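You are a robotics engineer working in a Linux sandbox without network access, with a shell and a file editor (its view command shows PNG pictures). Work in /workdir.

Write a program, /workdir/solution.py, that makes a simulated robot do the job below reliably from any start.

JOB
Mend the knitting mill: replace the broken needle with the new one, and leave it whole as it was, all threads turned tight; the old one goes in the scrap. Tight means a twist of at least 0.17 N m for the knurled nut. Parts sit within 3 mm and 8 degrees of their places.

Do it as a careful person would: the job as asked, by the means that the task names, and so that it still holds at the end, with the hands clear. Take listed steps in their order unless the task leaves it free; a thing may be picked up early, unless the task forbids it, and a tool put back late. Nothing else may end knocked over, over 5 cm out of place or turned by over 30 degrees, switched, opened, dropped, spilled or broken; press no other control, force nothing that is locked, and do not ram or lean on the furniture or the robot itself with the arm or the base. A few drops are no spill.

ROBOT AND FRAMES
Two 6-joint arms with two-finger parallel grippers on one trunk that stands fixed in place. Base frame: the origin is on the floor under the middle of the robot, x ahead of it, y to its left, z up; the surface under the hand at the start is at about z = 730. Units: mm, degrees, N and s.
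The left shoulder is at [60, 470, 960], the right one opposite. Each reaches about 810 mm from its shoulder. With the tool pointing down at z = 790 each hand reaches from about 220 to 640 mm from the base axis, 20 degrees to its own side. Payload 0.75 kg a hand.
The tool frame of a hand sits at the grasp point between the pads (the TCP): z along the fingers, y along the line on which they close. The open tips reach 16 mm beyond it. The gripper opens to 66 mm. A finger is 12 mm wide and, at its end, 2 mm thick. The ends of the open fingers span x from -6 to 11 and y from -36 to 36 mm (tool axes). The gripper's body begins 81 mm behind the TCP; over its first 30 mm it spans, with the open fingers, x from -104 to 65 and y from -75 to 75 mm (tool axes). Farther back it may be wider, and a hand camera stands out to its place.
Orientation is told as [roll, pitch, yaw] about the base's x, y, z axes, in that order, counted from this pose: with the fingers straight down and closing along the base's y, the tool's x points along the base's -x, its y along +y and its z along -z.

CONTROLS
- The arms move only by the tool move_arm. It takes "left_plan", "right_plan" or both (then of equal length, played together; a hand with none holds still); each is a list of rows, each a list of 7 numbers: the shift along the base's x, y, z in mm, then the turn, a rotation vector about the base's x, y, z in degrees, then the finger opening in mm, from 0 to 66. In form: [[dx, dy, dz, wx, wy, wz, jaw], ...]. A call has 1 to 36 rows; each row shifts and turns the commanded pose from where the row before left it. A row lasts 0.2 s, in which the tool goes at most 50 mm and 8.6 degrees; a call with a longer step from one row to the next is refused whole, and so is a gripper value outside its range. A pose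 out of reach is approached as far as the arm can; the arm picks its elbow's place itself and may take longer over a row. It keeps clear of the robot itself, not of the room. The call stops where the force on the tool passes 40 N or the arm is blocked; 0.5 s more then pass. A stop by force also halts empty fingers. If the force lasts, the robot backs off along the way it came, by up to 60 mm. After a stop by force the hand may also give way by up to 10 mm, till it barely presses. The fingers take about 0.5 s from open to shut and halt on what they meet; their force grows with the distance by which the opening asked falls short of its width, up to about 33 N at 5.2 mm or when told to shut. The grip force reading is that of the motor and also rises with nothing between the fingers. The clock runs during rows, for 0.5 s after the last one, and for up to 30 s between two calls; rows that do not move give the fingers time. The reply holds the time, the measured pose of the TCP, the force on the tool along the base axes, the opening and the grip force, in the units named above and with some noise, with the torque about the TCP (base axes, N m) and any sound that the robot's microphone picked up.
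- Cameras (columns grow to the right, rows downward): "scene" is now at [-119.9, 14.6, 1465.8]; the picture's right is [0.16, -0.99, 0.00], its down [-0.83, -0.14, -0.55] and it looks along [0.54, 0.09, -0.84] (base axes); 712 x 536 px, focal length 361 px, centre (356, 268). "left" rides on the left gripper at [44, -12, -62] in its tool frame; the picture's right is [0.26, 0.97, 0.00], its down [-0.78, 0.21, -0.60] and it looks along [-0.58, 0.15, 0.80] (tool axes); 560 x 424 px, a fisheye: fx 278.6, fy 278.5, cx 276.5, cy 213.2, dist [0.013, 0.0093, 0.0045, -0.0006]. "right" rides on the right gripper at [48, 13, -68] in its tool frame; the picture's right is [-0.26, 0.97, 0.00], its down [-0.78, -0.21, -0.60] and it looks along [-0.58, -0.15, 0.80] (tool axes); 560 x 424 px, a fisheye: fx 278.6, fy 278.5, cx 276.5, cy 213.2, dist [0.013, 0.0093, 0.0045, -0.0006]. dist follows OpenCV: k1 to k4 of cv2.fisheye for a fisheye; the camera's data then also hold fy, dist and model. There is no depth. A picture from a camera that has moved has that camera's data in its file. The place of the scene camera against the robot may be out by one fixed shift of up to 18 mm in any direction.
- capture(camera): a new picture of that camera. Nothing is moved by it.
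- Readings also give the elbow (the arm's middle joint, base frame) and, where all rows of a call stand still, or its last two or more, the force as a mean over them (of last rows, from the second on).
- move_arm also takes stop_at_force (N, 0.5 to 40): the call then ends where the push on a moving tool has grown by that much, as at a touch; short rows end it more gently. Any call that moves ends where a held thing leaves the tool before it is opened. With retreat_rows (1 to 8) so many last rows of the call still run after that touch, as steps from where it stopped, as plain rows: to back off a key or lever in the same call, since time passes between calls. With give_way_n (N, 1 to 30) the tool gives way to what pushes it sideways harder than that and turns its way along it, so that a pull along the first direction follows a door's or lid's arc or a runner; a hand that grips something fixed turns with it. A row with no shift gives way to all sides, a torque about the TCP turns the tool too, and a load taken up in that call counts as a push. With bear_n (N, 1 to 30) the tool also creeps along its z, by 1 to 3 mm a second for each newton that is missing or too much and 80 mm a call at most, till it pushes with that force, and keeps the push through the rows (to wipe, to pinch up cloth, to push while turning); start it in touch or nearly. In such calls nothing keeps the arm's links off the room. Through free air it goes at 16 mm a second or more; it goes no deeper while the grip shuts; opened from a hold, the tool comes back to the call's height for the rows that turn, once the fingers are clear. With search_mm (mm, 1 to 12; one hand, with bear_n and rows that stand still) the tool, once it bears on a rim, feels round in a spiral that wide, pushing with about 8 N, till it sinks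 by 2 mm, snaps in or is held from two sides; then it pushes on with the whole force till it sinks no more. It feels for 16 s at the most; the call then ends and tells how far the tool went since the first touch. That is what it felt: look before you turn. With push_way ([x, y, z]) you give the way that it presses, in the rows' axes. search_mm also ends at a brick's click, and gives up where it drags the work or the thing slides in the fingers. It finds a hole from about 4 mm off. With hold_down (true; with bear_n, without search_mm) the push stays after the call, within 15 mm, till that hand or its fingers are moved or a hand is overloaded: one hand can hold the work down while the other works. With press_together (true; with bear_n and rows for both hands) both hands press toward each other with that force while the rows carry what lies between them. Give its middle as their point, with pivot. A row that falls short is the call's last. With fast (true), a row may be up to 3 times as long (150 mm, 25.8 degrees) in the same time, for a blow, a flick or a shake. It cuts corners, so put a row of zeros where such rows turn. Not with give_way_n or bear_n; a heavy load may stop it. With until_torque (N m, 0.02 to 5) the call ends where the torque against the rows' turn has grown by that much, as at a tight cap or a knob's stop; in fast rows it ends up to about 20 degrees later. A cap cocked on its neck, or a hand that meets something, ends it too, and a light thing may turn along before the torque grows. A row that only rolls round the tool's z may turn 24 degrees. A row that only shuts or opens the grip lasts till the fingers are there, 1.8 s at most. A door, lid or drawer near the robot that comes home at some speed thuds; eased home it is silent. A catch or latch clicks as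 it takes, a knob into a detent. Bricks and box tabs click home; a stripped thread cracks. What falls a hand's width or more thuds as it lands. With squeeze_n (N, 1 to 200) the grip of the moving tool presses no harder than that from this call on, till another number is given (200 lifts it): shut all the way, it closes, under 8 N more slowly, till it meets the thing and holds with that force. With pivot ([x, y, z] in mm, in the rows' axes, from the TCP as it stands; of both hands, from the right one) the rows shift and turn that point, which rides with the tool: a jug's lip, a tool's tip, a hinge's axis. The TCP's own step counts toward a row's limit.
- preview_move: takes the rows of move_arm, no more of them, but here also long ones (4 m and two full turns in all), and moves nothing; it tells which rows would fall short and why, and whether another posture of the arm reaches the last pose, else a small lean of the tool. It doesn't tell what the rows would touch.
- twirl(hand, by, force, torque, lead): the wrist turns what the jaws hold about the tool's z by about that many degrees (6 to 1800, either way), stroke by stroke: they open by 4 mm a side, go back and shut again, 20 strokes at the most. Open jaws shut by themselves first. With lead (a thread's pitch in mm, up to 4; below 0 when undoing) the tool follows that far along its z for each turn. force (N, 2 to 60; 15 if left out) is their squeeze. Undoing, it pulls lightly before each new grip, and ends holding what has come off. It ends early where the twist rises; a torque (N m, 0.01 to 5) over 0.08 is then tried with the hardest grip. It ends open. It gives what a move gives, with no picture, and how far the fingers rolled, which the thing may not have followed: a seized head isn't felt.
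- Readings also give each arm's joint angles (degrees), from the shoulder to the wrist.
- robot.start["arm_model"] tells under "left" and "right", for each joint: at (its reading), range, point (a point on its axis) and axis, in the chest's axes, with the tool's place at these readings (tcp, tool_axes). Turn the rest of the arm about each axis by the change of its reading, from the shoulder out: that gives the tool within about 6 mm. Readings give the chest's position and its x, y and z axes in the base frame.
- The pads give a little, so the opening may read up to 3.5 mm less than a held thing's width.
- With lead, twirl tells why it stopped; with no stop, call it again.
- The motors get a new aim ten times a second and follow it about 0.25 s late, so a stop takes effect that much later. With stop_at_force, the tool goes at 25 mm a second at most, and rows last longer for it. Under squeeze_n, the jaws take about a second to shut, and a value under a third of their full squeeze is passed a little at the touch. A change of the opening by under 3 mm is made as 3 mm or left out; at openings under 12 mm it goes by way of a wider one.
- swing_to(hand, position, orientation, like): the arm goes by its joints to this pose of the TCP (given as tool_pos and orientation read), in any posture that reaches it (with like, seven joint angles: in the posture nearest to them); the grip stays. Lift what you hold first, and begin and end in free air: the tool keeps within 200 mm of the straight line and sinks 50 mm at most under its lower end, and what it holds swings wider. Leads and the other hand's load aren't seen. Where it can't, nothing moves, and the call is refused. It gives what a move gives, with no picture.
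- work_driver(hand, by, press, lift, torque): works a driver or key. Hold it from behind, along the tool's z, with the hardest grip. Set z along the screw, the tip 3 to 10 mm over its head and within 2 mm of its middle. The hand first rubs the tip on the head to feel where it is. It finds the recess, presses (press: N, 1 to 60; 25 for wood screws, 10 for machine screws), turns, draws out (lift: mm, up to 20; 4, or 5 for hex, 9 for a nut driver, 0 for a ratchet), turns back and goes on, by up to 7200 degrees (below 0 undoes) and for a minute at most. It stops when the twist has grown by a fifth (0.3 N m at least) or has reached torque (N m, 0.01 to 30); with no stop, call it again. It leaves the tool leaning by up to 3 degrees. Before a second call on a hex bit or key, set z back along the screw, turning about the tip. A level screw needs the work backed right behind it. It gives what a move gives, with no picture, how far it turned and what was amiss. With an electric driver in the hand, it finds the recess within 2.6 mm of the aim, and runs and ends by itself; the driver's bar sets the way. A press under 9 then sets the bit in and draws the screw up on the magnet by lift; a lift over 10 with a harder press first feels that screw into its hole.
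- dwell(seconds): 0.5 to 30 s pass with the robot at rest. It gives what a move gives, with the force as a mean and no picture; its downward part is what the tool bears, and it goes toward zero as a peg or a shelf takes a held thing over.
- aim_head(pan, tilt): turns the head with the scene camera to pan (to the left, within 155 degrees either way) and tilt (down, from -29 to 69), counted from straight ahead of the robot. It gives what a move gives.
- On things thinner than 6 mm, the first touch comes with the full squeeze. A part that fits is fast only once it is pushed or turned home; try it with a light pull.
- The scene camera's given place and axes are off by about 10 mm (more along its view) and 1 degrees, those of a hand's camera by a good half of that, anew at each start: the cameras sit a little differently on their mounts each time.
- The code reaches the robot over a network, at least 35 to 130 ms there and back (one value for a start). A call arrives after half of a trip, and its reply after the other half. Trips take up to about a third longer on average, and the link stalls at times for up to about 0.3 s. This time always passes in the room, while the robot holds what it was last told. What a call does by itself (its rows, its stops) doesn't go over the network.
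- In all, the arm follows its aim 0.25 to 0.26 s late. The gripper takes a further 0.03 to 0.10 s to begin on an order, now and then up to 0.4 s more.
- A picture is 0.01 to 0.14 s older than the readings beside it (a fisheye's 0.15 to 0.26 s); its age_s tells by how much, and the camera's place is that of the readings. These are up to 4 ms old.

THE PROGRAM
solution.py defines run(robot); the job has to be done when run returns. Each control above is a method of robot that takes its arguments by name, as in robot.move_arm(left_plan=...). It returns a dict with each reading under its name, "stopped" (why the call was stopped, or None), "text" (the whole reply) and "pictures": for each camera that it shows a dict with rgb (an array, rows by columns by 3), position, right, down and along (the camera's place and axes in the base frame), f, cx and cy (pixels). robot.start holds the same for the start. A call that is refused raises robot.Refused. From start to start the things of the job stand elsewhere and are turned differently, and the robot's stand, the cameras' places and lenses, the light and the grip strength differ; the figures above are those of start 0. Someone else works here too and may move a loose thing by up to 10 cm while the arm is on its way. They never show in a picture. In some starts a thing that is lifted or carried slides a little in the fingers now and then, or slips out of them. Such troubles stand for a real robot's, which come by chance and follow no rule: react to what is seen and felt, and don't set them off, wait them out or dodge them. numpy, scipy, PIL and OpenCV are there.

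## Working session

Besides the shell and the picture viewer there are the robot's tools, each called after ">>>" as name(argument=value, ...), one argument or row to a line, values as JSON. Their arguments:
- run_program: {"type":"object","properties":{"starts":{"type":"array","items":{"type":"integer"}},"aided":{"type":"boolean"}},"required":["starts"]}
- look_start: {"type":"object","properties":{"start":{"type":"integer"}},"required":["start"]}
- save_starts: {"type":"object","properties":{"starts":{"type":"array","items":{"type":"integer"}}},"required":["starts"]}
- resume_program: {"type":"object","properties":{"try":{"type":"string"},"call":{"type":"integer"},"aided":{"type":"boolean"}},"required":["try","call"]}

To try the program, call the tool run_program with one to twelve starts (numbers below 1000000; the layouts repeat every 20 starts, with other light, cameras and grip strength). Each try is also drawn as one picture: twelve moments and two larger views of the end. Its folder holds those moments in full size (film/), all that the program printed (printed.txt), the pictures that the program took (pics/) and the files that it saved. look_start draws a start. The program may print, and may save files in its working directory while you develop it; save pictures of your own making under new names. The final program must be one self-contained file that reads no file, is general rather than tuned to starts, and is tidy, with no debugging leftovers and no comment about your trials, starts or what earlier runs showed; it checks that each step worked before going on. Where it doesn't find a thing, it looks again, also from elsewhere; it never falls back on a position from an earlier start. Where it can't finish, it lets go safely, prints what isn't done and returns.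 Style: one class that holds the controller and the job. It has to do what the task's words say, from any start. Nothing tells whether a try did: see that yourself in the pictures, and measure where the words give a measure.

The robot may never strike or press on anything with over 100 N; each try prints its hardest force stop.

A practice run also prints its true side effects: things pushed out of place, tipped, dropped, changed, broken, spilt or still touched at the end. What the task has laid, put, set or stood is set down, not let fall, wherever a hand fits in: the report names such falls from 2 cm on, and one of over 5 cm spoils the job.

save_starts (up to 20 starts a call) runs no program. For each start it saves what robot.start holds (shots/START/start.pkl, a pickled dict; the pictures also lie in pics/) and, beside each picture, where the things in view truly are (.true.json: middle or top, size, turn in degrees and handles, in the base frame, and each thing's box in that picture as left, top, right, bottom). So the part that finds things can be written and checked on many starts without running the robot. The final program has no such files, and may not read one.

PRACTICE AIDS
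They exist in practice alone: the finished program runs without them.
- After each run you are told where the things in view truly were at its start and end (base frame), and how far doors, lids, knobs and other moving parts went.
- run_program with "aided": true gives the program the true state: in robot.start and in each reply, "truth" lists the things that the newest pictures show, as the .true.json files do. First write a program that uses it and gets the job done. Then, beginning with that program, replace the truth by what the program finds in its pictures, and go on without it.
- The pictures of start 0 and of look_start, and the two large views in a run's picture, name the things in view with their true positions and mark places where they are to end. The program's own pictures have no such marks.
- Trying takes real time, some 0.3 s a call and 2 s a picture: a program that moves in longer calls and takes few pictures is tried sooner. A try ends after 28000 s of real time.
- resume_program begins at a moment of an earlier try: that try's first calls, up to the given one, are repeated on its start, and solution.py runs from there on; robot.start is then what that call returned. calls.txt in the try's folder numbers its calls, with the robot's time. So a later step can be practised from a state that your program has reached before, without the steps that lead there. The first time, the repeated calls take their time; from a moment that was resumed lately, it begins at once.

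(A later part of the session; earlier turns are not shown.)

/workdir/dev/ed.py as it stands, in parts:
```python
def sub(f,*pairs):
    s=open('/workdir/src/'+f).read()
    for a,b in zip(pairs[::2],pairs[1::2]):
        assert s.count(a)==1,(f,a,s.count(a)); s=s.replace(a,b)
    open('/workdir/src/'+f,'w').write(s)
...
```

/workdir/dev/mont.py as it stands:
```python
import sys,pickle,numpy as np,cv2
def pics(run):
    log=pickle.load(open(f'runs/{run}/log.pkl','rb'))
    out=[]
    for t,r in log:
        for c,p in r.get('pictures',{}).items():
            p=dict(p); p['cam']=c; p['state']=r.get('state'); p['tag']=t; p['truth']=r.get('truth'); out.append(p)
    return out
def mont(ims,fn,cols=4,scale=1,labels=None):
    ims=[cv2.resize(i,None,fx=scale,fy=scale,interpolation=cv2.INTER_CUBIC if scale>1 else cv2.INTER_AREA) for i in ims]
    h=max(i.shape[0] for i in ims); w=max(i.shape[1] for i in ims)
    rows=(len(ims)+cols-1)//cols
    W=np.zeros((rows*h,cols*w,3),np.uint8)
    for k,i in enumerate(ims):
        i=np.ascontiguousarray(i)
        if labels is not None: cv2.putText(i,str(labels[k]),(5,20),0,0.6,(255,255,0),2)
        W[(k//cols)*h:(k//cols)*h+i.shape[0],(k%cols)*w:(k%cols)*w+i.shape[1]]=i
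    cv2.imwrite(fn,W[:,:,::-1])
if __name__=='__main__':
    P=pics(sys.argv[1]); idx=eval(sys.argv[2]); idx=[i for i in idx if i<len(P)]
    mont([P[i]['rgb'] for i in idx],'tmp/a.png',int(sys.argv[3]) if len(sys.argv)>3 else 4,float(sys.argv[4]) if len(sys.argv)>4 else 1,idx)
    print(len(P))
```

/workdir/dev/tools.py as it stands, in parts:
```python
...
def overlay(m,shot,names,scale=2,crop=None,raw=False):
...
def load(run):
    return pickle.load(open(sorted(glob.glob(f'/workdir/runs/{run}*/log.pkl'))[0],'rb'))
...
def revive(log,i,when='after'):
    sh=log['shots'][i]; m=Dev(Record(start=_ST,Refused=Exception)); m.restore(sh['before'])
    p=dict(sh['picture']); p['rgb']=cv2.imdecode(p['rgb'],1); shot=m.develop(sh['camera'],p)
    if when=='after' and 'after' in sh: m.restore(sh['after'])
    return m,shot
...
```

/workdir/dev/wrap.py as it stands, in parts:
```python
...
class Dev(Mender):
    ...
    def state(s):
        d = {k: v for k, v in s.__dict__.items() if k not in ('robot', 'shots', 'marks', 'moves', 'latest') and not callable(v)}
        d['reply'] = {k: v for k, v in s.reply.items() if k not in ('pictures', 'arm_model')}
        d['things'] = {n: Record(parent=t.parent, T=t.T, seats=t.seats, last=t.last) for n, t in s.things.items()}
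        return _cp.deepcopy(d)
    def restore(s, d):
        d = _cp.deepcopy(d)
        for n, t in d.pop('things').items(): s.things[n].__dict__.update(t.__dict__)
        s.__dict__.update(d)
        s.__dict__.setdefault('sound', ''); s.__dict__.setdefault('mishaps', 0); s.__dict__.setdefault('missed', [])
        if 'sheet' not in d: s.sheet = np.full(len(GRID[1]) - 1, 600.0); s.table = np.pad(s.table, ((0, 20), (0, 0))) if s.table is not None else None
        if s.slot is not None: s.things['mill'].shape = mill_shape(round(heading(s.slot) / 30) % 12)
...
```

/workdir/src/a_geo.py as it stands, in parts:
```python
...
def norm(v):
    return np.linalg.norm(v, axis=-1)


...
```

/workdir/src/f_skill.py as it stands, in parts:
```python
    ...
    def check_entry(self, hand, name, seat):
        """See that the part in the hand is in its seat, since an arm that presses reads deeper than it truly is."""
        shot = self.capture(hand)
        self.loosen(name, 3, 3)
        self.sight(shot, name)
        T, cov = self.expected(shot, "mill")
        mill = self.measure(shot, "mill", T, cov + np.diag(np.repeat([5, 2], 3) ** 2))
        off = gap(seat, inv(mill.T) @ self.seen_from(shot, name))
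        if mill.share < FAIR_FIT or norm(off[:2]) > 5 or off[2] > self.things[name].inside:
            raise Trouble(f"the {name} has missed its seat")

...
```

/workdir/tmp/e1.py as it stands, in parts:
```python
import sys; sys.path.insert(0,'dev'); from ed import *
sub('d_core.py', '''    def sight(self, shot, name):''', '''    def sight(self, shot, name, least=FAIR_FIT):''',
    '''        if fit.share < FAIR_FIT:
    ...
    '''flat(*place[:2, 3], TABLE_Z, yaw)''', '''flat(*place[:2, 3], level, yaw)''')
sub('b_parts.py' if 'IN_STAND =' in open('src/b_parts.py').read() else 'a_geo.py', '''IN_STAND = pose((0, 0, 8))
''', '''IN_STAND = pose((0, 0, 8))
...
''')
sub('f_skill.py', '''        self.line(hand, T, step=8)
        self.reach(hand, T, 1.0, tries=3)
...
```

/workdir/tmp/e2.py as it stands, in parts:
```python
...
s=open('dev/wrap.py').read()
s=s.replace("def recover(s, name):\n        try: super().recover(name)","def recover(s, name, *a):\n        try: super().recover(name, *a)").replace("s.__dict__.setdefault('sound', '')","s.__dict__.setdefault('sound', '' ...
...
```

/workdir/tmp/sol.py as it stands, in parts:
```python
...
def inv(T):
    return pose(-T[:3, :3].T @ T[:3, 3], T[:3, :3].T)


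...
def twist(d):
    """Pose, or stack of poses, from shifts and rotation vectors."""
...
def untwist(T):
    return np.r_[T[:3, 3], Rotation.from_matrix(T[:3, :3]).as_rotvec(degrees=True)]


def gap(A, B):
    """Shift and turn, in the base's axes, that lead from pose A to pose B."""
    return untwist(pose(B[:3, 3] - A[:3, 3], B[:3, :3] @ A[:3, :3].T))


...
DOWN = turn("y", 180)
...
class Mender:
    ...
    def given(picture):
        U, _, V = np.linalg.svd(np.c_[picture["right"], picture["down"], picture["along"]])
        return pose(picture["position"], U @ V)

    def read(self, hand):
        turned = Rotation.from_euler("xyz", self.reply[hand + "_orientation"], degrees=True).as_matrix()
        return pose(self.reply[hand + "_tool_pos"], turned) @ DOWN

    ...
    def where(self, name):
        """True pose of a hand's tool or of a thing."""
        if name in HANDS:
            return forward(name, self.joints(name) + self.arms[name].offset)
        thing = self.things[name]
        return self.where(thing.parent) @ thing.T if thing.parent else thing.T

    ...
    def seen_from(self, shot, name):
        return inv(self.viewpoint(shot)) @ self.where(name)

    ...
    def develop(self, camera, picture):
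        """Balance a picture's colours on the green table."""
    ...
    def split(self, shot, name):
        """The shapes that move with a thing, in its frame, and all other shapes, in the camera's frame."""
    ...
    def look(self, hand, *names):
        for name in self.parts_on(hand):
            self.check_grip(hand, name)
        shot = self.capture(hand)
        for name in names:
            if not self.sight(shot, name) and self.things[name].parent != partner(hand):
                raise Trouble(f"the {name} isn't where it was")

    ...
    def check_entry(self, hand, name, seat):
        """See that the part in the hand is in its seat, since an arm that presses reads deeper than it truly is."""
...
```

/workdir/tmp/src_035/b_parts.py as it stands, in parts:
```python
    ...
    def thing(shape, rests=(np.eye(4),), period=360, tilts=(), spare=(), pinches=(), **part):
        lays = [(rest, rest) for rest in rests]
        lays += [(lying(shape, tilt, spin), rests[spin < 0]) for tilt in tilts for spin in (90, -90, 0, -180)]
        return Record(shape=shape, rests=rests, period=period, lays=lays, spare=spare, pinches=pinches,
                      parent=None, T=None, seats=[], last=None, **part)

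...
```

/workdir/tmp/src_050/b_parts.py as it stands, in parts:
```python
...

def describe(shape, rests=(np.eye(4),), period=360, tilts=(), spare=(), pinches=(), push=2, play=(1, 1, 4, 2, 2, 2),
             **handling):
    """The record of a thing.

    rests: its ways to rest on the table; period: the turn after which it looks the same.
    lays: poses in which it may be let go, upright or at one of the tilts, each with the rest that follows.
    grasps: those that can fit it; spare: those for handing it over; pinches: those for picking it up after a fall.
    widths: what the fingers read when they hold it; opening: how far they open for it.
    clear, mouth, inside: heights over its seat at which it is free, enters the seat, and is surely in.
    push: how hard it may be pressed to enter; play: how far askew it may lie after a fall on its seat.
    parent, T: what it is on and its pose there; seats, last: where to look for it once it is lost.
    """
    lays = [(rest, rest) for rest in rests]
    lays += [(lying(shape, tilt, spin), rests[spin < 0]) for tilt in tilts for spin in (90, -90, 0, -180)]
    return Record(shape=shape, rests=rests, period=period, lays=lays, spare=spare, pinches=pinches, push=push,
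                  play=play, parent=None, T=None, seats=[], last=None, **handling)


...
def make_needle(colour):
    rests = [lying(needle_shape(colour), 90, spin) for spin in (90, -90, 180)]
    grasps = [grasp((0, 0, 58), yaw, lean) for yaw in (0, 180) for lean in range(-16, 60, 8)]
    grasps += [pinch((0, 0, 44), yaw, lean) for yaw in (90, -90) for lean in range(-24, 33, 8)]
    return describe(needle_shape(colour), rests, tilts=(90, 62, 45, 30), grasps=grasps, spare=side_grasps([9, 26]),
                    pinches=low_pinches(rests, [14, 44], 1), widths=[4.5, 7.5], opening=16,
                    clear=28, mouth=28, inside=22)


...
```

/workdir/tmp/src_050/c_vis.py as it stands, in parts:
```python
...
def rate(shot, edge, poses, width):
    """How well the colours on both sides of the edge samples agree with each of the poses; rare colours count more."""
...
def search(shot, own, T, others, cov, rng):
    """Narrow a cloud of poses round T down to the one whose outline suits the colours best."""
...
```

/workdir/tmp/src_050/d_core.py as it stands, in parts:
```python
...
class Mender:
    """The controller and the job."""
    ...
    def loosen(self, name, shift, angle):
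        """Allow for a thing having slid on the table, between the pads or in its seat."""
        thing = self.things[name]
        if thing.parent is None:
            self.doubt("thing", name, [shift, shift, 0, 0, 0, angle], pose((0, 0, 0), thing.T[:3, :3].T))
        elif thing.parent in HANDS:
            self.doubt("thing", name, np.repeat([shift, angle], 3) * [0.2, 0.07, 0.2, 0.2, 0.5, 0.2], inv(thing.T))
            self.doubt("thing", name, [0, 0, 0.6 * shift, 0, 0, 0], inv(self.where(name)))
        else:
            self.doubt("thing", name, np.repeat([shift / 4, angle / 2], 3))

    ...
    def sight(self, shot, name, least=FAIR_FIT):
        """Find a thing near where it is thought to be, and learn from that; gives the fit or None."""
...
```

```bash
cd /workdir && cat > dev/t82.py <<'EOF'
import sys; sys.path.insert(0,'dev')
from tools import *
import tools
log=load('052_start506')
def pic(f):
    p=json.load(open(f+'.json')); p['rgb']=cv2.imread(f+'.png')[...,::-1].copy(); return p
ims=[]
for seed in range(6):
    m,shot=revive(log,44,'before'); E=inv(m.read('right'))@shot.given; m.rng=np.random.default_rng(seed)
    for f in ('runs/050_start506/pics/278_right','runs/050_start506/pics/280_right','runs/051_start506/pics/298_right'):
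        p=pic(f); T=m.given(p)@inv(E)
        m.reply['right_tool_pos']=T[:3,3]; m.reply['right_orientation']=Rotation.from_matrix((T@inv(DOWN))[:3,:3]).as_euler('xyz',degrees=True)
        sh=m.develop('right',p); m.capture=lambda cam: sh
        n=len(tools._LOG)
        try:
            if '298' in f: m.check_entry('right','new needle',m.slot)
            else: m.look('right','mill','new needle')
        except Trouble as e: print(e)
        print(seed,f[-9:],[' '.join(l.split()[5:]) for l in tools._LOG[n:] if 'needle' in l], gap(m.slot,inv(m.where('mill'))@m.where('new needle'))[:3].round(1), [round(q,2) for n_,T_,q in m.shots[-1]['fits'] if n_!='mill'])
        if seed==0: ims.append(overlay(m,sh,['new needle'],3,(500,800)))
cv2.imwrite('tmp/a.png',np.hstack(ims)[...,::-1])
EOF
python dev/t82.py; cat src/c_vis.py | sed -n '/^def refine/,/^def /p;/^def search/,/^def /p'
```

```text
0 278_right ['new needle True 0.47 0.26 [ 0.2 -0. 0.2 -0.1 -0.1 -0.3]'] [-2.2  1.9 44.4] [np.float64(0.51), np.float64(0.47)]
0 280_right ['new needle True 0.61 0.26 [0.2 0. 0.2 0.1 0. 0.1]'] [-1.2  0.7 31.7] [np.float64(0.57), np.float64(0.61)]
the new needle has missed its seat
0 298_right ['new needle True 0.67 0.31 [ 1.2 0.4 0.6 0.4 -0.6 0.1]', 'share 0.69 seen [ 3.3 2.8 29. 2.1 3. 0.3] read [ 3.5 2.7 29. 1.9 2.8 0.4]'] [ 3.5  2.7 29. ] [np.float64(0.67)]
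1 278_right ['new needle True 0.47 0.25 [ 0.2 -0. 0.2 -0.1 -0.1 -0.3]'] [-2.1  2.  44.4] [np.float64(0.51), np.float64(0.47)]
1 280_right ['new needle True 0.59 0.26 [0.1 0. 0.2 0.1 0. 0.1]'] [-1.1  0.7 31.7] [np.float64(0.58), np.float64(0.59)]
the new needle has missed its seat
1 298_right ['new needle True 0.67 0.31 [ 1.4 0.4 1.6 0.4 -1. 0. ]', 'share 0.69 seen [ 3.2 2.9 30. 2.3 3.3 0.2] read [ 3.4 2.9 30. 2.2 3.1 0.3]'] [ 3.4  2.9 30. ] [np.float64(0.67)]
2 278_right ['new needle True 0.47 0.26 [ 0.2 -0. 0.2 -0.1 -0.1 -0.3]'] [-2.2  1.9 44.4] [np.float64(0.51), np.float64(0.47)]
2 280_right ['new needle True 0.61 0.26 [0.2 0. 0.2 0.1 0. 0.1]'] [-1.2  0.7 31.7] [np.float64(0.57), np.float64(0.61)]
the new needle has missed its seat
2 298_right ['new needle True 0.67 0.31 [ 1.5 0.4 1.6 0.4 -1. 0. ]', 'share 0.69 seen [ 3.1 2.9 30. 2.3 3.3 0.2] read [ 3.4 2.9 30. 2.1 3.1 0.3]'] [ 3.4  2.9 30. ] [np.float64(0.67)]
3 278_right ['new needle True 0.47 0.25 [ 0.2 -0. 0.2 -0.1 -0.1 -0.3]'] [-2.1  2.  44.4] [np.float64(0.5), np.float64(0.47)]
3 280_right ['new needle True 0.61 0.26 [0.2 0. 0.2 0.1 0. 0. ]'] [-1.1  0.7 31.7] [np.float64(0.57), np.float64(0.61)]
the new needle has missed its seat
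3 298_right ['new needle True 0.68 0.32 [ 1.1 0.4 0.6 0.4 -0.6 0.1]', 'share 0.68 seen [ 3.4 2.7 29.1 2.1 3. 0.3] read [ 3.6 2.7 29.1 1.9 2.8 0.3]'] [ 3.6  2.7 29.1] [np.float64(0.68)]
4 278_right ['new needle True 0.47 0.26 [ 0.2 -0. 0.2 -0.1 -0.1 -0.3]'] [-2.2  1.9 44.4] [np.float64(0.51), np.float64(0.47)]
4 280_right ['new needle True 0.63 0.27 [0.2 0. 0.2 0.1 0. 0.1]'] [-1.2  0.7 31.7] [np.float64(0.57), np.float64(0.63)]
the new needle has missed its seat
4 298_right ['new needle True 0.67 0.31 [ 1.2 0.4 0.6 0.4 -0.6 0.1]', 'share 0.68 seen [ 3.3 2.8 29. 2.1 3. 0.3] read [ 3.5 2.7 29. 1.9 2.8 0.4]'] [ 3.5  2.7 29. ] [np.float64(0.67)]
5 278_right ['new needle True 0.47 0.26 [ 0.2 -0. 0.2 -0.1 -0.1 -0.3]'] [-2.2  1.9 44.4] [np.float64(0.51), np.float64(0.47)]
5 280_right ['new needle True 0.83 0.37 [ 1.2 0.2 -20.4 0.2 2.8 0. ]'] [-2.1  1.2 11.1] [np.float64(0.57), np.float64(0.83)]
5 298_right ['new needle True 0.82 0.45 [ 0.4 0.4 -0. 0.3 -0.3 0.2]', 'share 0.68 seen [2.2 3.6 7.9 0.6 0.4 0.3] read [2.5 3.5 7.9 0.4 0.2 0.4]'] [2.5 3.5 7.9] [np.float64(0.82)]
def refine(shot, own, T, others, prior, cov, reaches=(7, 4, 2.5, 2.5)):
    """Fit a thing's pose to the edges; share tells what part of its outline the picture confirms."""
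    stiff = np.linalg.inv(cov)
    for reach in reaches:
        edge = outline(shot, own, T, others, 4.0 if reach > 3 else 3.0)
        border = edge.a != edge.b
        if border.sum() < 8:
            return Record(T=T, share=0.0, count=0, score=0.0)
        offset, weight = match(shot, edge, reach)
        goal = edge.pixels + offset[:, None] * edge.normal
        for scale in (0.6, 0.4, 0.3, 0.3):
            pixels = project(shot.lens, put(T, edge.points))
            J = np.array([((project(shot.lens, put(T @ D, edge.points)) - pixels) * edge.normal).sum(1)
                          for D in twist(1e-3 * np.eye(6))]).T / 1e-3
            rest = ((goal - pixels) * edge.normal).sum(1)
            w = weight / (1 + (rest / (scale * reach)) ** 2) ** 2 / (0.4 * reach) ** 2
            info, pull = J.T @ (J * w[:, None]), J.T @ (w * rest)
            step = np.linalg.solve(info + stiff, pull - stiff @ untwist(inv(prior) @ T))
            T = T @ twist(step)
    good = (weight > 0.2) & (np.abs(rest) < 0.8 + 0.2 * shot.lens["f"] / norm(put(T, edge.points)))
    return Record(T=T, share=good[border].mean(), count=good[border].sum(), score=rate(shot, edge, T[None], 1.5)[0],
                  info=info, pull=pull - info @ step, points=edge.points[border], good=good[border])


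def rate(shot, edge, poses, width):
def search(shot, own, T, others, cov, rng):
    """Narrow a cloud of poses round T down to the one whose outline suits the colours best."""
    edge = outline(shot, own, T, others)
    if (edge.a != edge.b).sum() < 8:
        return T
    cloud = rng.multivariate_normal(np.zeros(6), cov, 2500)
    best = T
    for width in (5, 4, 3, 2, 2):
        order = np.argsort(-rate(shot, edge, T @ twist(cloud), width))
        best, elite = T @ twist(cloud[order[0]]), cloud[order[:25]]
        scatter = rng.multivariate_normal(np.zeros(6), 0.6 * np.cov(elite.T) + 0.01 * cov, 700)
        cloud = np.r_[elite, elite[rng.integers(0, 10, 700)] + scatter]
    return best
```

View /workdir/tmp/a.png

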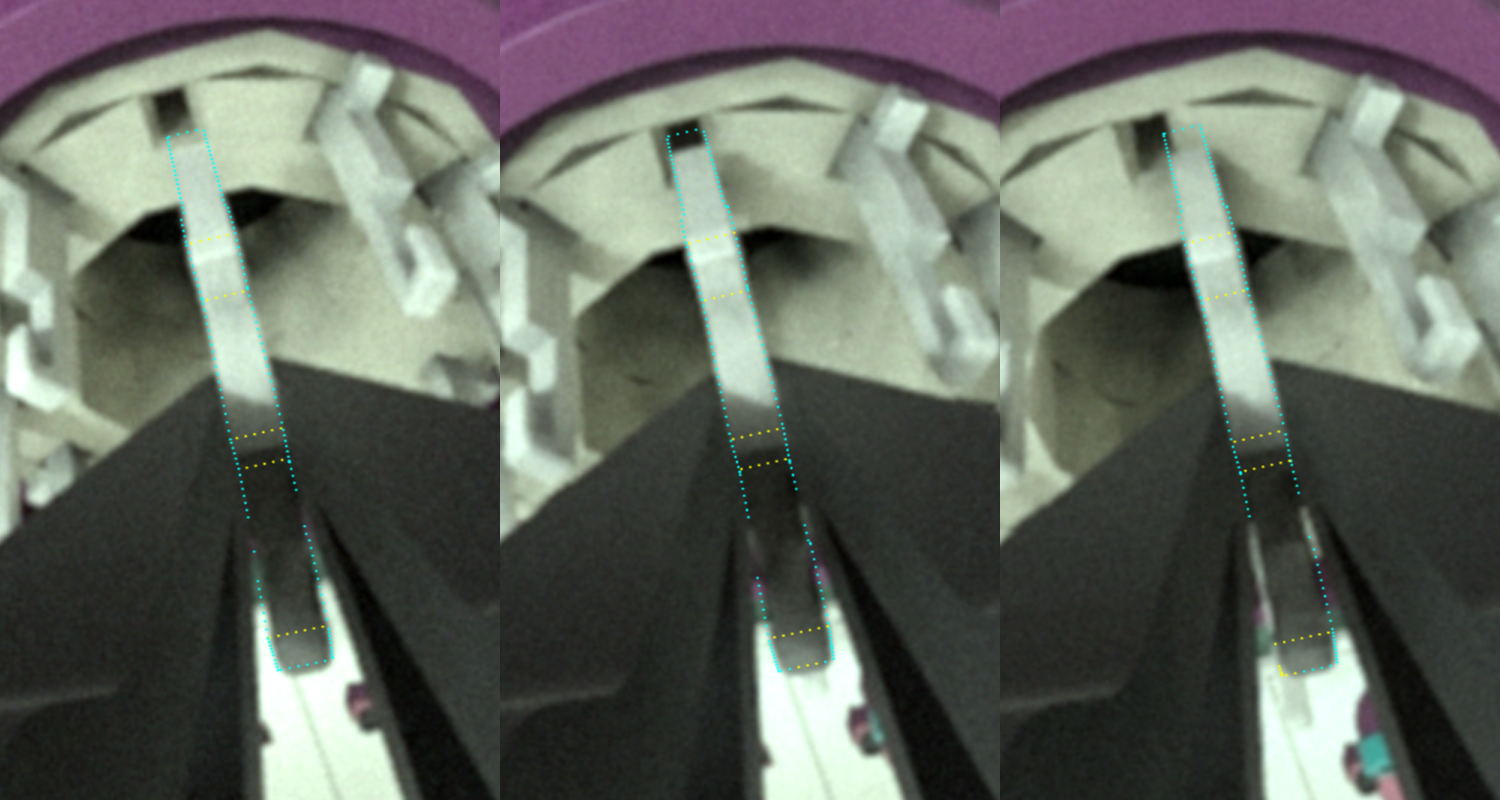

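```bash
cd /workdir && sed -n '1,/^def refine/p' src/c_vis.py; sed -n '/^def rate/,/^def search/p' src/c_vis.py; grep -n "GREEN" src/a_geo.py | head; python - <<'EOF'
import glob,re,numpy as np
for f in sorted(glob.glob('runs/0[3-5]*/notes.txt')):
    for l in open(f):
        m=re.search(r'pic (\d+) (left|right) (new needle|old needle|guide|ring|left nut|right nut) True (\S+) (\S+) \[(.*)\]',l)
        if m:
            d=np.array(m[6].split(),float)
            if np.linalg.norm(d[:3])>3.5 and 'needle' in m[3]: print(f.split('/')[1],m[1],m[3],m[4],d)
EOF
```

```text
# Pictures

def tones(rgb):
    """Brightness, redness and blueness, all logarithmic."""
    x = np.log(np.asarray(rgb, np.float32) + 20)
    return np.stack([x.mean(-1), x[..., 0] - x[..., 1], x[..., 2] - x[..., 1]], -1)


TABLE_RGB = np.array([75, 104, 86])
TONE = np.float32([(4.66, -.26, -.16), (5.2, .25, .07), (4.4, .33, .26), (4.75, -.62, -.06), (4.95, -.05, -.15),
                   (5.2, -.05, -.09), (4.7, .14, -.56), (4.35, -.07, -.03), (5, .09, -.35), (4.48, .59, -.14),
                   (5.2, -.08, -.05), (4.15, -.05, -.06)])
SPREAD = np.float32([(.6, .11, .08), (.6, .12, .07), (.55, .16, .14), (.55, .19, .08), (.7, .07, .07), (.5, .07, .07),
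                     (.55, .09, .19), (.45, .07, .07), (.5, .08, .12), (.5, .2, .09), (.7, .08, .08), (.5, .07, .07)])


def likeness(tone, colour):
    return (1 + (((tone - TONE[colour]) / SPREAD[colour]) ** 2).sum(-1) / 6) ** -3


def project(lens, P):
    if "dist" in lens:
        r = np.maximum(norm(P[..., :2]), 1e-6)
        a = np.arctan2(r, P[..., 2])
        scale = a * np.polyval([*lens["dist"][::-1], 1], a * a) / r
    else:
        scale = 1 / np.maximum(P[..., 2], 1e-6)
    return P[..., :2] * scale[..., None] * [lens["f"], lens.get("fy", lens["f"])] + [lens["cx"], lens["cy"]]


def rays_through(lens, pixels):
    xy = (pixels - [lens["cx"], lens["cy"]]) / [lens["f"], lens.get("fy", lens["f"])]
    if "dist" not in lens:
        return unit(np.c_[xy, np.ones(len(xy))])
    a = r = norm(xy)
    for _ in range(5):
        a = r / np.polyval([*lens["dist"][::-1], 1], a * a)
    return np.c_[unit(xy) * np.sin(a)[:, None], np.cos(a)]


def in_view(shot, P):
    size = np.array(shot.rgb.shape[1::-1])
    off = np.abs(project(shot.lens, P) - size / 2)
    return (P[..., 2] > 5) & (off < size / 2 - 5).all(-1) & (norm(off) < (300 if "dist" in shot.lens else np.inf))


def sample(image, pixels):
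    return cv2.remap(image, np.float32(pixels), None, cv2.INTER_LINEAR, borderMode=cv2.BORDER_REPLICATE)


def colour_map(shot, colour, blur):
    """How well each pixel matches a colour, compared with the colour that suits it best."""
    if shot.likeness is None:
        tone = tones(cv2.GaussianBlur(shot.rgb, (0, 0), 0.8))
        every = np.array([likeness(tone, c) for c in range(len(TONE))])
        shot.likeness = every / (every.max(0) + 0.05)
    return cv2.GaussianBlur(shot.likeness[colour], (0, 0), blur)


def outline(shot, own, T, others, spacing=4.0):
    """Samples of the visible edges of a thing at pose T: its points, their pixels, normals and side colours."""
    lens, eye, lines = shot.lens, inv(T)[:3, 3], []
    for solids, inner in own:
        for s in solids:
            lines.append(put(inner, s.lines))
            if s.planes is None and len(s.lines):
                v = (put(inv(inner), eye) - s.centre)[:2]
                a = np.arctan2(v[1], v[0]) + np.array([-1, 1]) * np.arccos(min(1, s.r1 / norm(v)))
                sides = s.centre[:2] + s.r1 * np.c_[np.cos(a), np.sin(a)]
                lines.append(put(inner, [[(*xy, s.z0), (*xy, s.z1)] for xy in sides]))
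    lines = np.concatenate(lines)
    P, tangent = along(lines, norm(lines[:, 1] - lines[:, 0]) / norm(lines.mean(1) - eye) * lens["f"] / spacing)
    C = put(T, P)
    far, pixels = norm(C), project(lens, C)
    tangent = project(lens, put(T, P + 0.2 * tangent)) - pixels
    keep = in_view(shot, C) & (norm(tangent) * far / lens["f"] > 0.05)
    P, far, pixels, normal = P[keep], far[keep], pixels[keep], unit(tangent[keep])[:, ::-1] * [-1, 1]
    probes = pixels + np.array([-1.3, -0.08, 0.08, 1.3])[:, None, None] * normal
    scene = [(solids, T @ inner) for solids, inner in own] + others
    depth, colour, facing, owner = [x.reshape(4, len(P), *x.shape[1:])
                                    for x in cast(scene, rays_through(lens, probes.reshape(-1, 2)))]
    slack = 0.6 + 0.004 * far
    seen = ((np.abs(depth[1:3] - far) < slack) & (owner[1:3] < len(own))).any(0) & (depth[1:3].min(0) > far - slack)
    seen &= (colour[0] == colour[1]) & (colour[2] == colour[3])
    seen &= (colour[1] != colour[2]) | ((facing[1] * facing[2]).sum(1) < 0.7)
    seen &= ~np.isin(colour[1:3], (BLACK, FINGER)).all(0)
    return Record(points=P[seen], pixels=pixels[seen], normal=normal[seen], a=colour[1, seen], b=colour[2, seen])


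def match(shot, edge, reach):
    """Offset along each sample's normal to the likeliest edge in the picture, and a weight for it."""
    t = np.arange(-reach - 2, reach + 2.01, 0.5)
    line = edge.pixels[:, None] + t[:, None] * edge.normal[:, None]
    profile = np.mean([sample(shot.rgb, line + k * edge.normal[:, None, ::-1] * [1, -1]) for k in (-1.2, 0, 1.2)], 0)
    tone, a, b = tones(profile), edge.a[:, None], edge.b[:, None]
    before, after = tone[:, :-8], tone[:, 8:]
    slope = norm(profile[:, 6:-2] + profile[:, 5:-3] - profile[:, 3:-5] - profile[:, 2:-6])
    like = np.maximum(likeness(before, a), 0.15 * (a == GREEN)) * np.maximum(likeness(after, b), 0.15 * (b == GREEN))
    right_way = (a == b) | (((after - before) * (TONE[b] - TONE[a]) * [1, 6, 6]).sum(-1) > 0)
    peak = slope >= ndimage.maximum_filter1d(slope, 3, mode="constant", cval=np.inf)
    faint = 6 + 0.22 * np.exp((before + after)[..., 0] / 2)
    score = peak * right_way * np.sqrt(like) * slope ** 2 / (slope ** 2 + faint ** 2)
    t, i = t[4:-4], np.arange(len(line))
    k = (score * np.exp(-0.5 * (t / reach) ** 2)).argmax(1).clip(1, len(t) - 2)
    lo, mid, hi = slope[i, k - 1], slope[i, k], slope[i, k + 1]
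    offset = t[k] + 0.5 * np.clip(0.5 * (lo - hi) / np.minimum(lo - 2 * mid + hi, -1e-6), -1, 1)
    return offset, np.clip(2.5 * score[i, k], 0, 1) * (score[i, k] > 0.05) * np.where(edge.a == edge.b, 0.4, 1)


def refine(shot, own, T, others, prior, cov, reaches=(7, 4, 2.5, 2.5)):
def rate(shot, edge, poses, width):
    """How well the colours on both sides of the edge samples agree with each of the poses; rare colours count more."""
    i = np.flatnonzero(edge.a != edge.b)
    pair = np.minimum(edge.a[i], edge.b[i]) * len(TONE) + np.maximum(edge.a[i], edge.b[i])
    i = i[np.argsort(pair, kind="stable")]
    ends = np.cumsum(np.bincount(pair)[np.sort(pair)] ** -0.5)
    i = i[np.searchsorted(ends, np.linspace(0, ends[-1], min(2 * len(i), 180)))]
    a, b, score = edge.a[i], edge.b[i], np.zeros(len(poses))
    pixels = project(shot.lens, edge.points[i] @ poses[:, :3, :3].transpose(0, 2, 1) + poses[:, None, :3, 3])
    for colour in set(a) | set(b):
        if (colour, width) not in shot.maps:
            shot.maps[colour, width] = colour_map(shot, colour, 0.6 * width)
        image, k = shot.maps[colour, width], (a == colour) | (b == colour)
        side = np.where(a[k] == colour, -width, width)[:, None] * edge.normal[i[k]]
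        contrast = sample(image, pixels[:, k] + side) - sample(image, pixels[:, k] - side)
        score += contrast.sum(1) * (0.4 if colour == GREEN else 1)
    return score / len(i)


def search(shot, own, T, others, cov, rng):
186:GREEN, PINK, PURPLE, TEAL, CREAM, WHITE, ORANGE, BLACK, WOOD, RED, STEEL, FINGER = range(12)
271:    depth, colour = np.full(len(rays), np.inf), np.full(len(rays), GREEN)
030_start4 44 new needle 0.82 [-3.8 -0.   0.3  0.   1.3  1. ]
032_start117 40 old needle 0.65 [ 0.8 -5.  -0.1 -0.2 -0.  -0.3]
034_start218 74 new needle 0.56 [-4.9 -3.9 -0.3  1.1 -4.1 -1.4]
035_start207 55 new needle 0.64 [-0.4  4.   0.1 10.2  0.7 -0. ]
035_start208 41 old needle 0.67 [ 1.8 -2.7  2.8 -1.1  1.  -1.3]
036_start304 45 old needle 0.81 [-1.8  5.9 -1.7  3.3  1.6  0.4]
037_start312 39 old needle 0.69 [ 1.4 -2.4  2.3 -1.   3.4 -0.7]
037_start317 39 old needle 0.98 [-0.1 -4.9  1.6 -0.7 -0.  -0.4]
037_start318 52 old needle 0.51 [ 1.  -2.7  2.2 -1.1  3.2 -0.9]
037_start319 45 new needle 0.91 [ 0.5  3.5  0.8 -0.1 -0.2  0.5]
046_start417 41 old needle 0.92 [ 0.4 -4.2  1.7 -1.  -0.1 -0.2]
```

```bash
cd /workdir && cat > dev/t83.py <<'EOF'
import sys; sys.path.insert(0,'dev')
from tools import *
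from multiprocessing import Pool
def job(f):
    out=[]
    try: log=pickle.load(open(f,'rb'))
    except Exception: return out
    for i,sh in enumerate(log['shots']):
        if 'after' not in sh: continue
        for n,t in sh['before']['things'].items():
            u=sh['after']['things'][n]
            qs=[q for nn,T,q in sh['fits'] if nn==n]
            if t.parent==sh['camera'] and u.parent==t.parent and qs and t.T is not None and u.T is not None:
                out.append((f.split('/')[1],i,n,untwist(inv(t.T)@u.T),qs))
    return out
R=[x for o in Pool(4).map(job,sorted(glob.glob('runs/0[3-5]*/log.pkl'))) for x in o]
pickle.dump(R,open('tmp/held.pkl','wb'))
for name in ('new needle','old needle','guide','ring','nut'):
    r=[x for x in R if name in x[2]]
    print(name,len(r),'first share pct',np.percentile([x[4][0] for x in r],[0,5,25,50,75]).round(2),'widened',np.mean([len(x[4])>1 for x in r]).round(2))
    for x in sorted(r,key=lambda x:-norm(x[3][:3]))[:6]: print('   ',x[0],x[1],x[3].round(1),np.round(x[4],2))
EOF
timeout 550 python dev/t83.py
```

```text
new needle 192 first share pct [0.36 0.52 0.65 0.76 0.89] widened 0.24
    037_start318 58 [ 1.1  3.   0.4  4.2 -0.7 -0.3] [0.51 0.5 ]
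    036_start308 45 [-0.6 -2.6 -1.  -2.4  0.6  0. ] [0.92]
    040_start408 57 [-0.7 -0.9 -2.4 -0.3  1.1  0.2] [0.65 0.76]
    046_start415 44 [-0.4  2.4 -0.1  2.2  0.7  0.2] [0.67]
    037_start314 45 [-1.   0.7  1.9  0.7  0.9  0.2] [0.73]
    049_start443 43 [-0.7  1.9  0.7  1.   0.9  0.3] [0.62 0.65]
old needle 84 first share pct [0.02 0.68 0.75 0.79 0.82] widened 0.05
    036_start304 45 [-1.8  5.9 -1.7  3.3  1.6  0.4] [0.6  0.81]
    037_start312 39 [ 1.4 -2.4  2.3 -1.   3.4 -0.7] [0.02 0.69]
    037_start318 52 [ 1.  -2.6  2.2 -1.1  3.2 -0.9] [0.28 0.51]
    049_start442 42 [-0.8  3.2  0.   2.2  1.   0.3] [0.61 0.63]
    037_start342 41 [-0.8  2.   0.6  1.1  0.9 -0.2] [0.73]
    052_start450 40 [ 1.6 -0.5 -0.  -0.5 -1.3 -0.3] [0.7]
guide 445 first share pct [0.19 0.58 0.74 0.81 0.87] widened 0.11
    048_start426 10 [ 2.3 -0.4 10.2 -0.8  0.6 -0.2] [0.19 0.87]
    040_start402 77 [ 0.6 -0.3 -8.6 -0.3 -2.5 -0.1] [0.35 0.87]
    046_start417 10 [-0.2  0.2 -6.8 -0.   0.  -0.2] [0.43 0.63]
    046_start417 76 [-2.1 -0.2 -6.3 -0.1  1.2 -0. ] [0.54 0.86]
    037_start322 10 [ 0.3 -0.4 -6.5 -0.1 -2.7 -1.6] [0.62 0.93]
    048_start422 83 [ 1.9  0.  -4.9 -0.1 -2.7 -0. ] [0.22 0.88]
ring 471 first share pct [0.16 0.66 0.75 0.8  0.84] widened 0.05
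    034_start218 34 [ -0.5   0.5 -13.6   0.7   0.    0.1] [0.46 0.79]
    045_start405 26 [-1.6  1.9 -7.   0.4 -0.7 -0.1] [0.72]
    040_start403 36 [-1.1  1.3 -6.7  1.5  1.7  0.1] [0.19 0.88]
    036_start307 47 [ 1.1 -1.6 -6.5 -1.5 -0.5  0. ] [0.59 0.76]
    040_start408 47 [-1.   1.3 -6.6  1.4  0.8  0. ] [0.23 0.74]
    040_start401 36 [-0.7  0.9 -6.2  0.8  0.6  0. ] [0.18 0.83]
nut 539 first share pct [0.   0.62 0.84 0.9  0.95] widened 0.06
    046_start413 31 [-0.9 -0.9 -3.8 -0.3  0.6  0.1] [0.55 0.91]
    049_start439 31 [-0.1  0.  -3.9  0.1  0.2 -0. ] [0.58 1.  ]
    036_start310 21 [-0.4  0.2 -3.5 -0.1  0.1  0. ] [0.52 0.96]
    037_start312 51 [ 2.1  1.  -2.6 -0.  -2.1  0. ] [0.27 0.78]
    040_start400 51 [ 1.4 -0.2 -3.2 -0.1 -0.8  0. ] [0.57 0.83]
    049_start440 31 [-0.2 -0.  -3.5  0.4 -0.2  0. ] [0.6 1. ]
```

```bash
cd /workdir && python - <<'EOF'
import glob,re,numpy as np,collections
R=collections.defaultdict(list)
for f in sorted(glob.glob('runs/0[3-5]*/notes.txt')):
    cur=None
    for l in open(f):
        m=re.search(r'\d sink (guide|ring|new needle) \(1, ',l)
        if m: cur=[m[1],None]; continue
        m=re.search(r'  sink \S+ \[(.*?)\]',l)
        if cur and m: cur[1]=np.array(m[1].split(),float)
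        elif cur and '!' not in l:
            if cur[1] is not None: R[cur[0]].append((round(float(cur[1][2]),1),round(float(np.hypot(*cur[1][:2])),1),f.split('/')[1][:3]+f.split('/')[1][9:]))
            cur=None
for k,v in R.items(): print(k,len(v),sorted(v)[::-1][:8],'\n   ',sorted(v,key=lambda x:-x[1])[:4])
EOF
```

```text
guide 231 [(15.3, 2.4, '037318'), (15.3, 2.2, '049434'), (15.2, 1.7, '036305'), (14.7, 1.6, '032114'), (14.2, 5.5, '046428'), (9.9, 0.5, '037322'), (7.3, 1.7, '052450'), (6.8, 0.7, '040407')] 
    [(14.2, 5.5, '046428'), (2.0, 3.1, '040409'), (-0.4, 2.7, '040409'), (-0.8, 2.7, '052506')]
new needle 114 [(3.4, 0.5, '046415'), (2.2, 1.1, '052506'), (2.0, 0.9, '036306'), (2.0, 0.5, '052452'), (1.9, 0.8, '036305'), (1.9, 0.7, '036307'), (1.9, 0.6, '037327'), (1.9, 0.5, '046414')] 
    [(1.1, 2.1, '049441'), (1.7, 1.7, '048421'), (1.5, 1.6, '037313'), (1.2, 1.5, '037312')]
ring 121 [(4.8, 3.7, '040405'), (3.3, 0.8, '040409'), (3.2, 1.5, '045405'), (3.1, 0.9, '036309'), (2.0, 2.5, '034209'), (2.0, 1.4, '0308'), (2.0, 1.0, '035202'), (2.0, 0.9, '035218')] 
    [(4.8, 3.7, '040405'), (2.0, 2.5, '034209'), (1.7, 1.9, '043405'), (0.9, 1.8, '036300')]
```

```bash
cd /workdir && for r in 049_start434 046_start428 036_start305; do echo == $r; python - $r <<'EOF'
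import sys,re
L=open(f'runs/{sys.argv[1]}/notes.txt').read().split('\n')
for i,l in enumerate(L):
    if re.search(r'sink guide \(1, ',l) and re.search(r' 1[45]\.',L[i+2]): print('\n'.join(' '.join(x.split()[2:])[:130] for x in L[i-5:i+6]))
EOF
done
```

```text
== 049_start434
pic 74 left mill True 0.81 0.56 [ 0. -0.1 0.1 -0. 0. 0.1]
pic 74 left guide True 0.84 0.84 [-0.1 -0.1 -0.1 -0. -0.1 0.1]
sink guide (15, 2, 20) [ 0.8 -0.1 24.2 0.2 -0. 0.1]
sink 0.0 [ 0.3 -0.7 16.5 0.1 -0. 0.1] [0.5, -0.7, 4.3]
sink 0.0 [ 0.5 -1.5 16. -0.1 -0.1 0. ] [6.7, -7.2, 12.7]
sink guide (1, 2, 20) [ 0.5 -1.5 16. -0.1 -0.1 0. ]
sink 0.0 [ 0.5 -2. 15.9 -0.2 -0.1 0. ] [2.7, -1.4, 14.8]
sink 2.0 [ 1.4 -1.7 15.3 -0.3 -0.1 -0. ] [-4.8, 6.6, 15.5]
pic 75 left mill True 0.79 0.69 [-0.2 0.4 0.1 0.1 0. -0.1]
pic 75 left guide True 0.96 1.13 [-0.3 0.2 0.3 0.4 0. -0.3]
pic 76 left mill True 0.82 0.74 [ 0.1 -0.2 0.1 -0. -0. -0. ]
== 046_start428
pic 11 left mill True 0.75 0.72 [-0. 0.1 -0.1 0. 0. 0. ]
pic 11 left guide True 0.88 0.79 [-0. 0. -0.1 0. 0. -0. ]
sink guide (15, 2, 20) [ 0.5 -0.3 23.8 -0. -0.1 -0.1]
sink 0.0 [ 0. 0.3 16.6 0.2 -0.3 0.2] [2.8, -3.5, 5.5]
sink 0.0 [-0.4 -2.2 15.6 -0.1 0.1 -0.2] [8.2, -6.1, 16.0]
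sink guide (1, 2, 20) [-0.4 -2.2 15.6 -0.1 0.1 -0.2]
sink 0.0 [-0.8 -3.2 15.2 -0.2 0.3 -0.1] [0.7, 0.5, 18.0]
sink 2.0 [-0.9 -5.4 14.2 -0.3 0.4 0.2] [0.3, 2.5, 16.8]
pic 12 left mill True 0.78 0.77 [ 0.1 0.1 -0.1 0. 0. -0.1]
pic 12 left guide True 0.96 0.93 [-0.1 0.2 1.2 0.5 0.3 -0.6]
== mark turn_guide_aside guide t 106.9
== 036_start305
pic 74 right guide True 0.87 0.92 [-0. 0. -0.1 -0.1 -0.1 0.1]
sink guide (15, 2, 20) [-0.5 -0.2 25.5 -0.3 -0. 0.1]
sink 0.0 [-0.2 0.6 19.3 0.2 -0.1 -0.1] [-0.7, -0.4, 3.8]
sink 0.0 [ 0.5 0.2 16.9 0.1 0.1 -0.1] [1.1, 2.4, 6.7]
sink 0.0 [ 0.1 1.4 15.7 0.3 -0.1 0.2] [10.9, 13.7, 13.5]
sink guide (1, 2, 20) [ 0.1 1.4 15.7 0.3 -0.1 0.2]
sink 0.0 [ 1.2 1.2 15.2 0.3 -0.3 0.3] [5.1, 6.0, 14.2]
sink 2.0 [ 1.2 1.2 15.2 0.3 -0.4 0. ] [-11.8, -16.8, 10.7]
pic 75 right mill True 0.82 0.77 [ 1. -1.2 -0.1 -0. -0. 1.6]
pic 75 right guide True 0.96 1.15 [ 0.1 -0.4 0.8 -0.6 -0.1 0.3]
pic 76 right mill True 0.85 0.74 [-0.1 -0.2 -0.1 -0. 0. 0. ]
```

```bash
cd /workdir && python - <<'EOF'
import sys; sys.path.insert(0,'dev')
from ed import *
sub('b_parts.py','''play=(1, 1, 4, 2, 2, 2),
             **handling):''','''play=(1, 1, 4, 2, 2, 2),
             slide=0.6, **handling):''',
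'''    parent, T: what it is on''','''    slide: how far it may have slid down between the pads, as a share of the shifts allowed for on the table.
    parent, T: what it is on''',
'play=play, parent=None','play=play, slide=slide, parent=None',
'clear=28, mouth=28, inside=22)','clear=28, mouth=28, inside=15, slide=0.25)')
sub('d_core.py','[0, 0, 0.6 * shift, 0, 0, 0]','[0, 0, thing.slide * shift, 0, 0, 0]')
sub('f_skill.py','norm(off[:2]) > 5 or off[2] > self.things[name].inside:','norm(off[:2]) > 6 or off[2] > self.things[name].inside + 2:')
EOF
python - <<'EOF'
import glob,re,numpy as np
n=0
for f in sorted(glob.glob('/workdir/runs/0[3-5]*/notes.txt')):
    cur=False; hs=[]
    for l in open(f):
        if re.search(r'\d sink new needle \(1, ',l): cur=True; hs=[]; n+=1; continue
        m=re.search(r'  sink (\S+) \[(.*?)\]',l)
        if cur and m: hs.append((float(m[1]),float(m[2].split()[2])))
        elif cur and '!' not in l:
            cur=False
            if any(p>0 and h0>8 for (_,h0),(p,h) in zip(hs,hs[1:])): print(f.split('/')[3],hs)
print(n)
EOF
cat > dev/t84.py <<'EOF'
import sys; sys.path.insert(0,'dev')
from tools import *
from multiprocessing import Pool
R=[x for x in pickle.load(open('tmp/held.pkl','rb')) if x[2]=='new needle' and x[4][0]<0.68]
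def pic(f):
    p=json.load(open(f+'.json')); p['rgb']=cv2.imread(f+'.png')[...,::-1].copy(); return p
def trial(m,sh,seeds):
    m.sight(sh,'mill'); st=m.state(); out=[]
    for slide in (0.6,0.25):
        m.things['new needle'].slide=slide; js=[]
        for seed in range(seeds):
            m.restore(st); m.rng=np.random.default_rng(seed); T=m.things['new needle'].T
            Mender.sight(m,sh,'new needle'); js.append(untwist(inv(T)@m.things['new needle'].T)[2])
        out.append((round(min(js),1),round(max(js),1),int((np.abs(js)>5).sum())))
    return out
def job(x):
    if x[0]=='pic':
        m,shot=revive(load('052_start506'),44,'before'); E=inv(m.read('right'))@shot.given
        p=pic(x[1]); T=m.given(p)@inv(E)
        m.reply['right_tool_pos']=T[:3,3]; m.reply['right_orientation']=Rotation.from_matrix((T@inv(DOWN))[:3,:3]).as_euler('xyz',degrees=True)
        return x[1][-9:],trial(m,m.develop('right',p),30)
    m,sh=revive(load(x[0]),x[1],'before'); return x[:2],trial(m,sh,4)
jobs=[('pic',f) for f in ('runs/050_start506/pics/278_right','runs/050_start506/pics/280_right','runs/051_start506/pics/298_right')]+R
print(len(jobs))
for k,o in Pool(os.cpu_count()).imap(job,jobs):
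    if isinstance(k,str) or np.abs(np.array(o)[:,:2]).max()>3: print(k,np.array(o).tolist(),flush=True)
EOF
OMP_NUM_THREADS=1 timeout 570 python dev/t84.py
```

```text
040_start401 [(0.0, 16.6), (0.0, 16.4), (2.0, 7.2), (2.0, 0.3)]
114
63
278_right [[-20.9, 0.2, 1.0], [0.2, 0.2, 0.0]]
280_right [[-20.4, 0.2, 7.0], [-19.5, 0.2, 3.0]]
298_right [[0.1, 0.1, 0.0], [0.1, 0.1, 0.0]]
```

```bash
cd /workdir && python - <<'EOF'
import sys; sys.path.insert(0,'dev')
from ed import *
sub('b_parts.py','slide=0.25)','slide=0.2)')
sub('c_vis.py','''        order = np.argsort(-rate(shot, edge, T @ twist(cloud), width))
''','''        unlikely = (cloud @ np.linalg.inv(cov) * cloud).sum(1) > 25
        order = np.argsort(9 * unlikely - rate(shot, edge, T @ twist(cloud), width))
''')
EOF
sed -i 's/for slide in (0.6,0.25)/for slide in (0.2,)/; s/,30)$/,60)/' dev/t84.py; nproc; OMP_NUM_THREADS=1 timeout 570 python dev/t84.py; cat dev/t70.py | head -40
```

```text
2
63
278_right [[0.2, 0.2, 0.0]]
280_right [[0.2, 0.3, 0.0]]
298_right [[0.1, 0.1, 0.0]]
import glob,re,sys
for f in sorted(glob.glob('runs/'+sys.argv[1]+'*/notes.txt')):
    L=open(f).read().split('\n')
    for k,l in enumerate(L):
        if 'mark do_up_nut' in l:
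            j=max(i for i in range(k) if ' roll at' in L[i]); seq=re.findall(r'(-?\d+):(-?[\d.]+)',L[j])
            j0=max(i for i in range(j) if ' roll at' in L[i]); base=[float(b) for a,b in re.findall(r'(-?\d+):(-?[\d.]+)',L[j0])]
            s=next(i for i,(a,b) in enumerate(seq) if float(b)>0.17 and (i+1==len(seq) or float(seq[i+1][1])>0.17))
            mv=re.search(r'\[(.*)\]',L[j+1]).group(1).split()
            print(f[14:17],l.split()[5][0],'base %.2f'%(sum(base)/len(base)),'turn %2d'%(int(seq[-1][0])-int(seq[s][0])),' '.join(b[2:] for a,b in seq[max(s-1,0):]),'| mill',mv[0],mv[1],mv[5])
```

```bash
cd /workdir && cat > dev/t85.py <<'EOF'
import sys; sys.path.insert(0,'dev')
from tools import *
import re, collections
from multiprocessing import Pool
def job(f):
    run=f.split('/')[1]; log=pickle.load(open(f'runs/{run}/log.pkl','rb')); P=collections.defaultdict(list); spots=set(); out=[]; n=0
    for l in open(f):
        m=re.search(r'pic (\d+) (\w+) spot',l)
        if m: spots.add(int(m[1])); continue
        m=re.search(r'pic (\d+) (\w+) (.*?) (True|False) (\S+) (\S+) \[(.*)\]',l)
        if m: P[int(m[1])].append((m[3],m[4]=='True',float(m[5]),np.array(m[7].split(),float)))
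    for i,ss in P.items():
        if i in spots or not any(norm(s[3][:3])>4.5 for s in ss): continue
        m,shot=revive(log,i,'before')
        for name,ok,share,jump in ss:
            T0=m.seen_from(shot,name); r=Mender.sight(m,shot,name); d=untwist(inv(T0)@m.seen_from(shot,name))-jump; n+=1
            if bool(r)!=ok or norm(d[:3])>1.5 or norm(d[3:])>1.5 and 'nut' not in name: out.append(f'{run} {i} {shot.camera} {name} {ok} {share} -> {r and round(r.share,2)} jump {jump} diff {d.round(1)}')
    return n,out
fs=sorted(glob.glob('runs/04[689]*/notes.txt')+glob.glob('runs/052*/notes.txt'))
N=0
for n,o in Pool(2).imap(job,fs):
    N+=n
    for l in o: print(' '.join(l.split()),flush=True)
print('checked',N)
EOF
OMP_NUM_THREADS=1 timeout 575 python dev/t85.py
```

```text
046_start417 10 right guide True 0.63 -> 0.64 jump [-0.2 0.2 -6.8 -0. 0. -0.2] diff [ 0.8 0.4 2.8 0.4 -0.1 0.3]
046_start417 76 right guide True 0.86 -> 0.8 jump [-2.1 -0.2 -6.3 -0.1 1.2 -0. ] diff [ 1. 0.1 2.2 0. -0.8 -0.2]
046_start425 40 left tray True 0.83 -> 0.88 jump [-4.9 1.4 2.5 0.1 0.3 2.3] diff [-3.5 1.6 -1.5 -0. -0.2 -1.1]
checked 310
```

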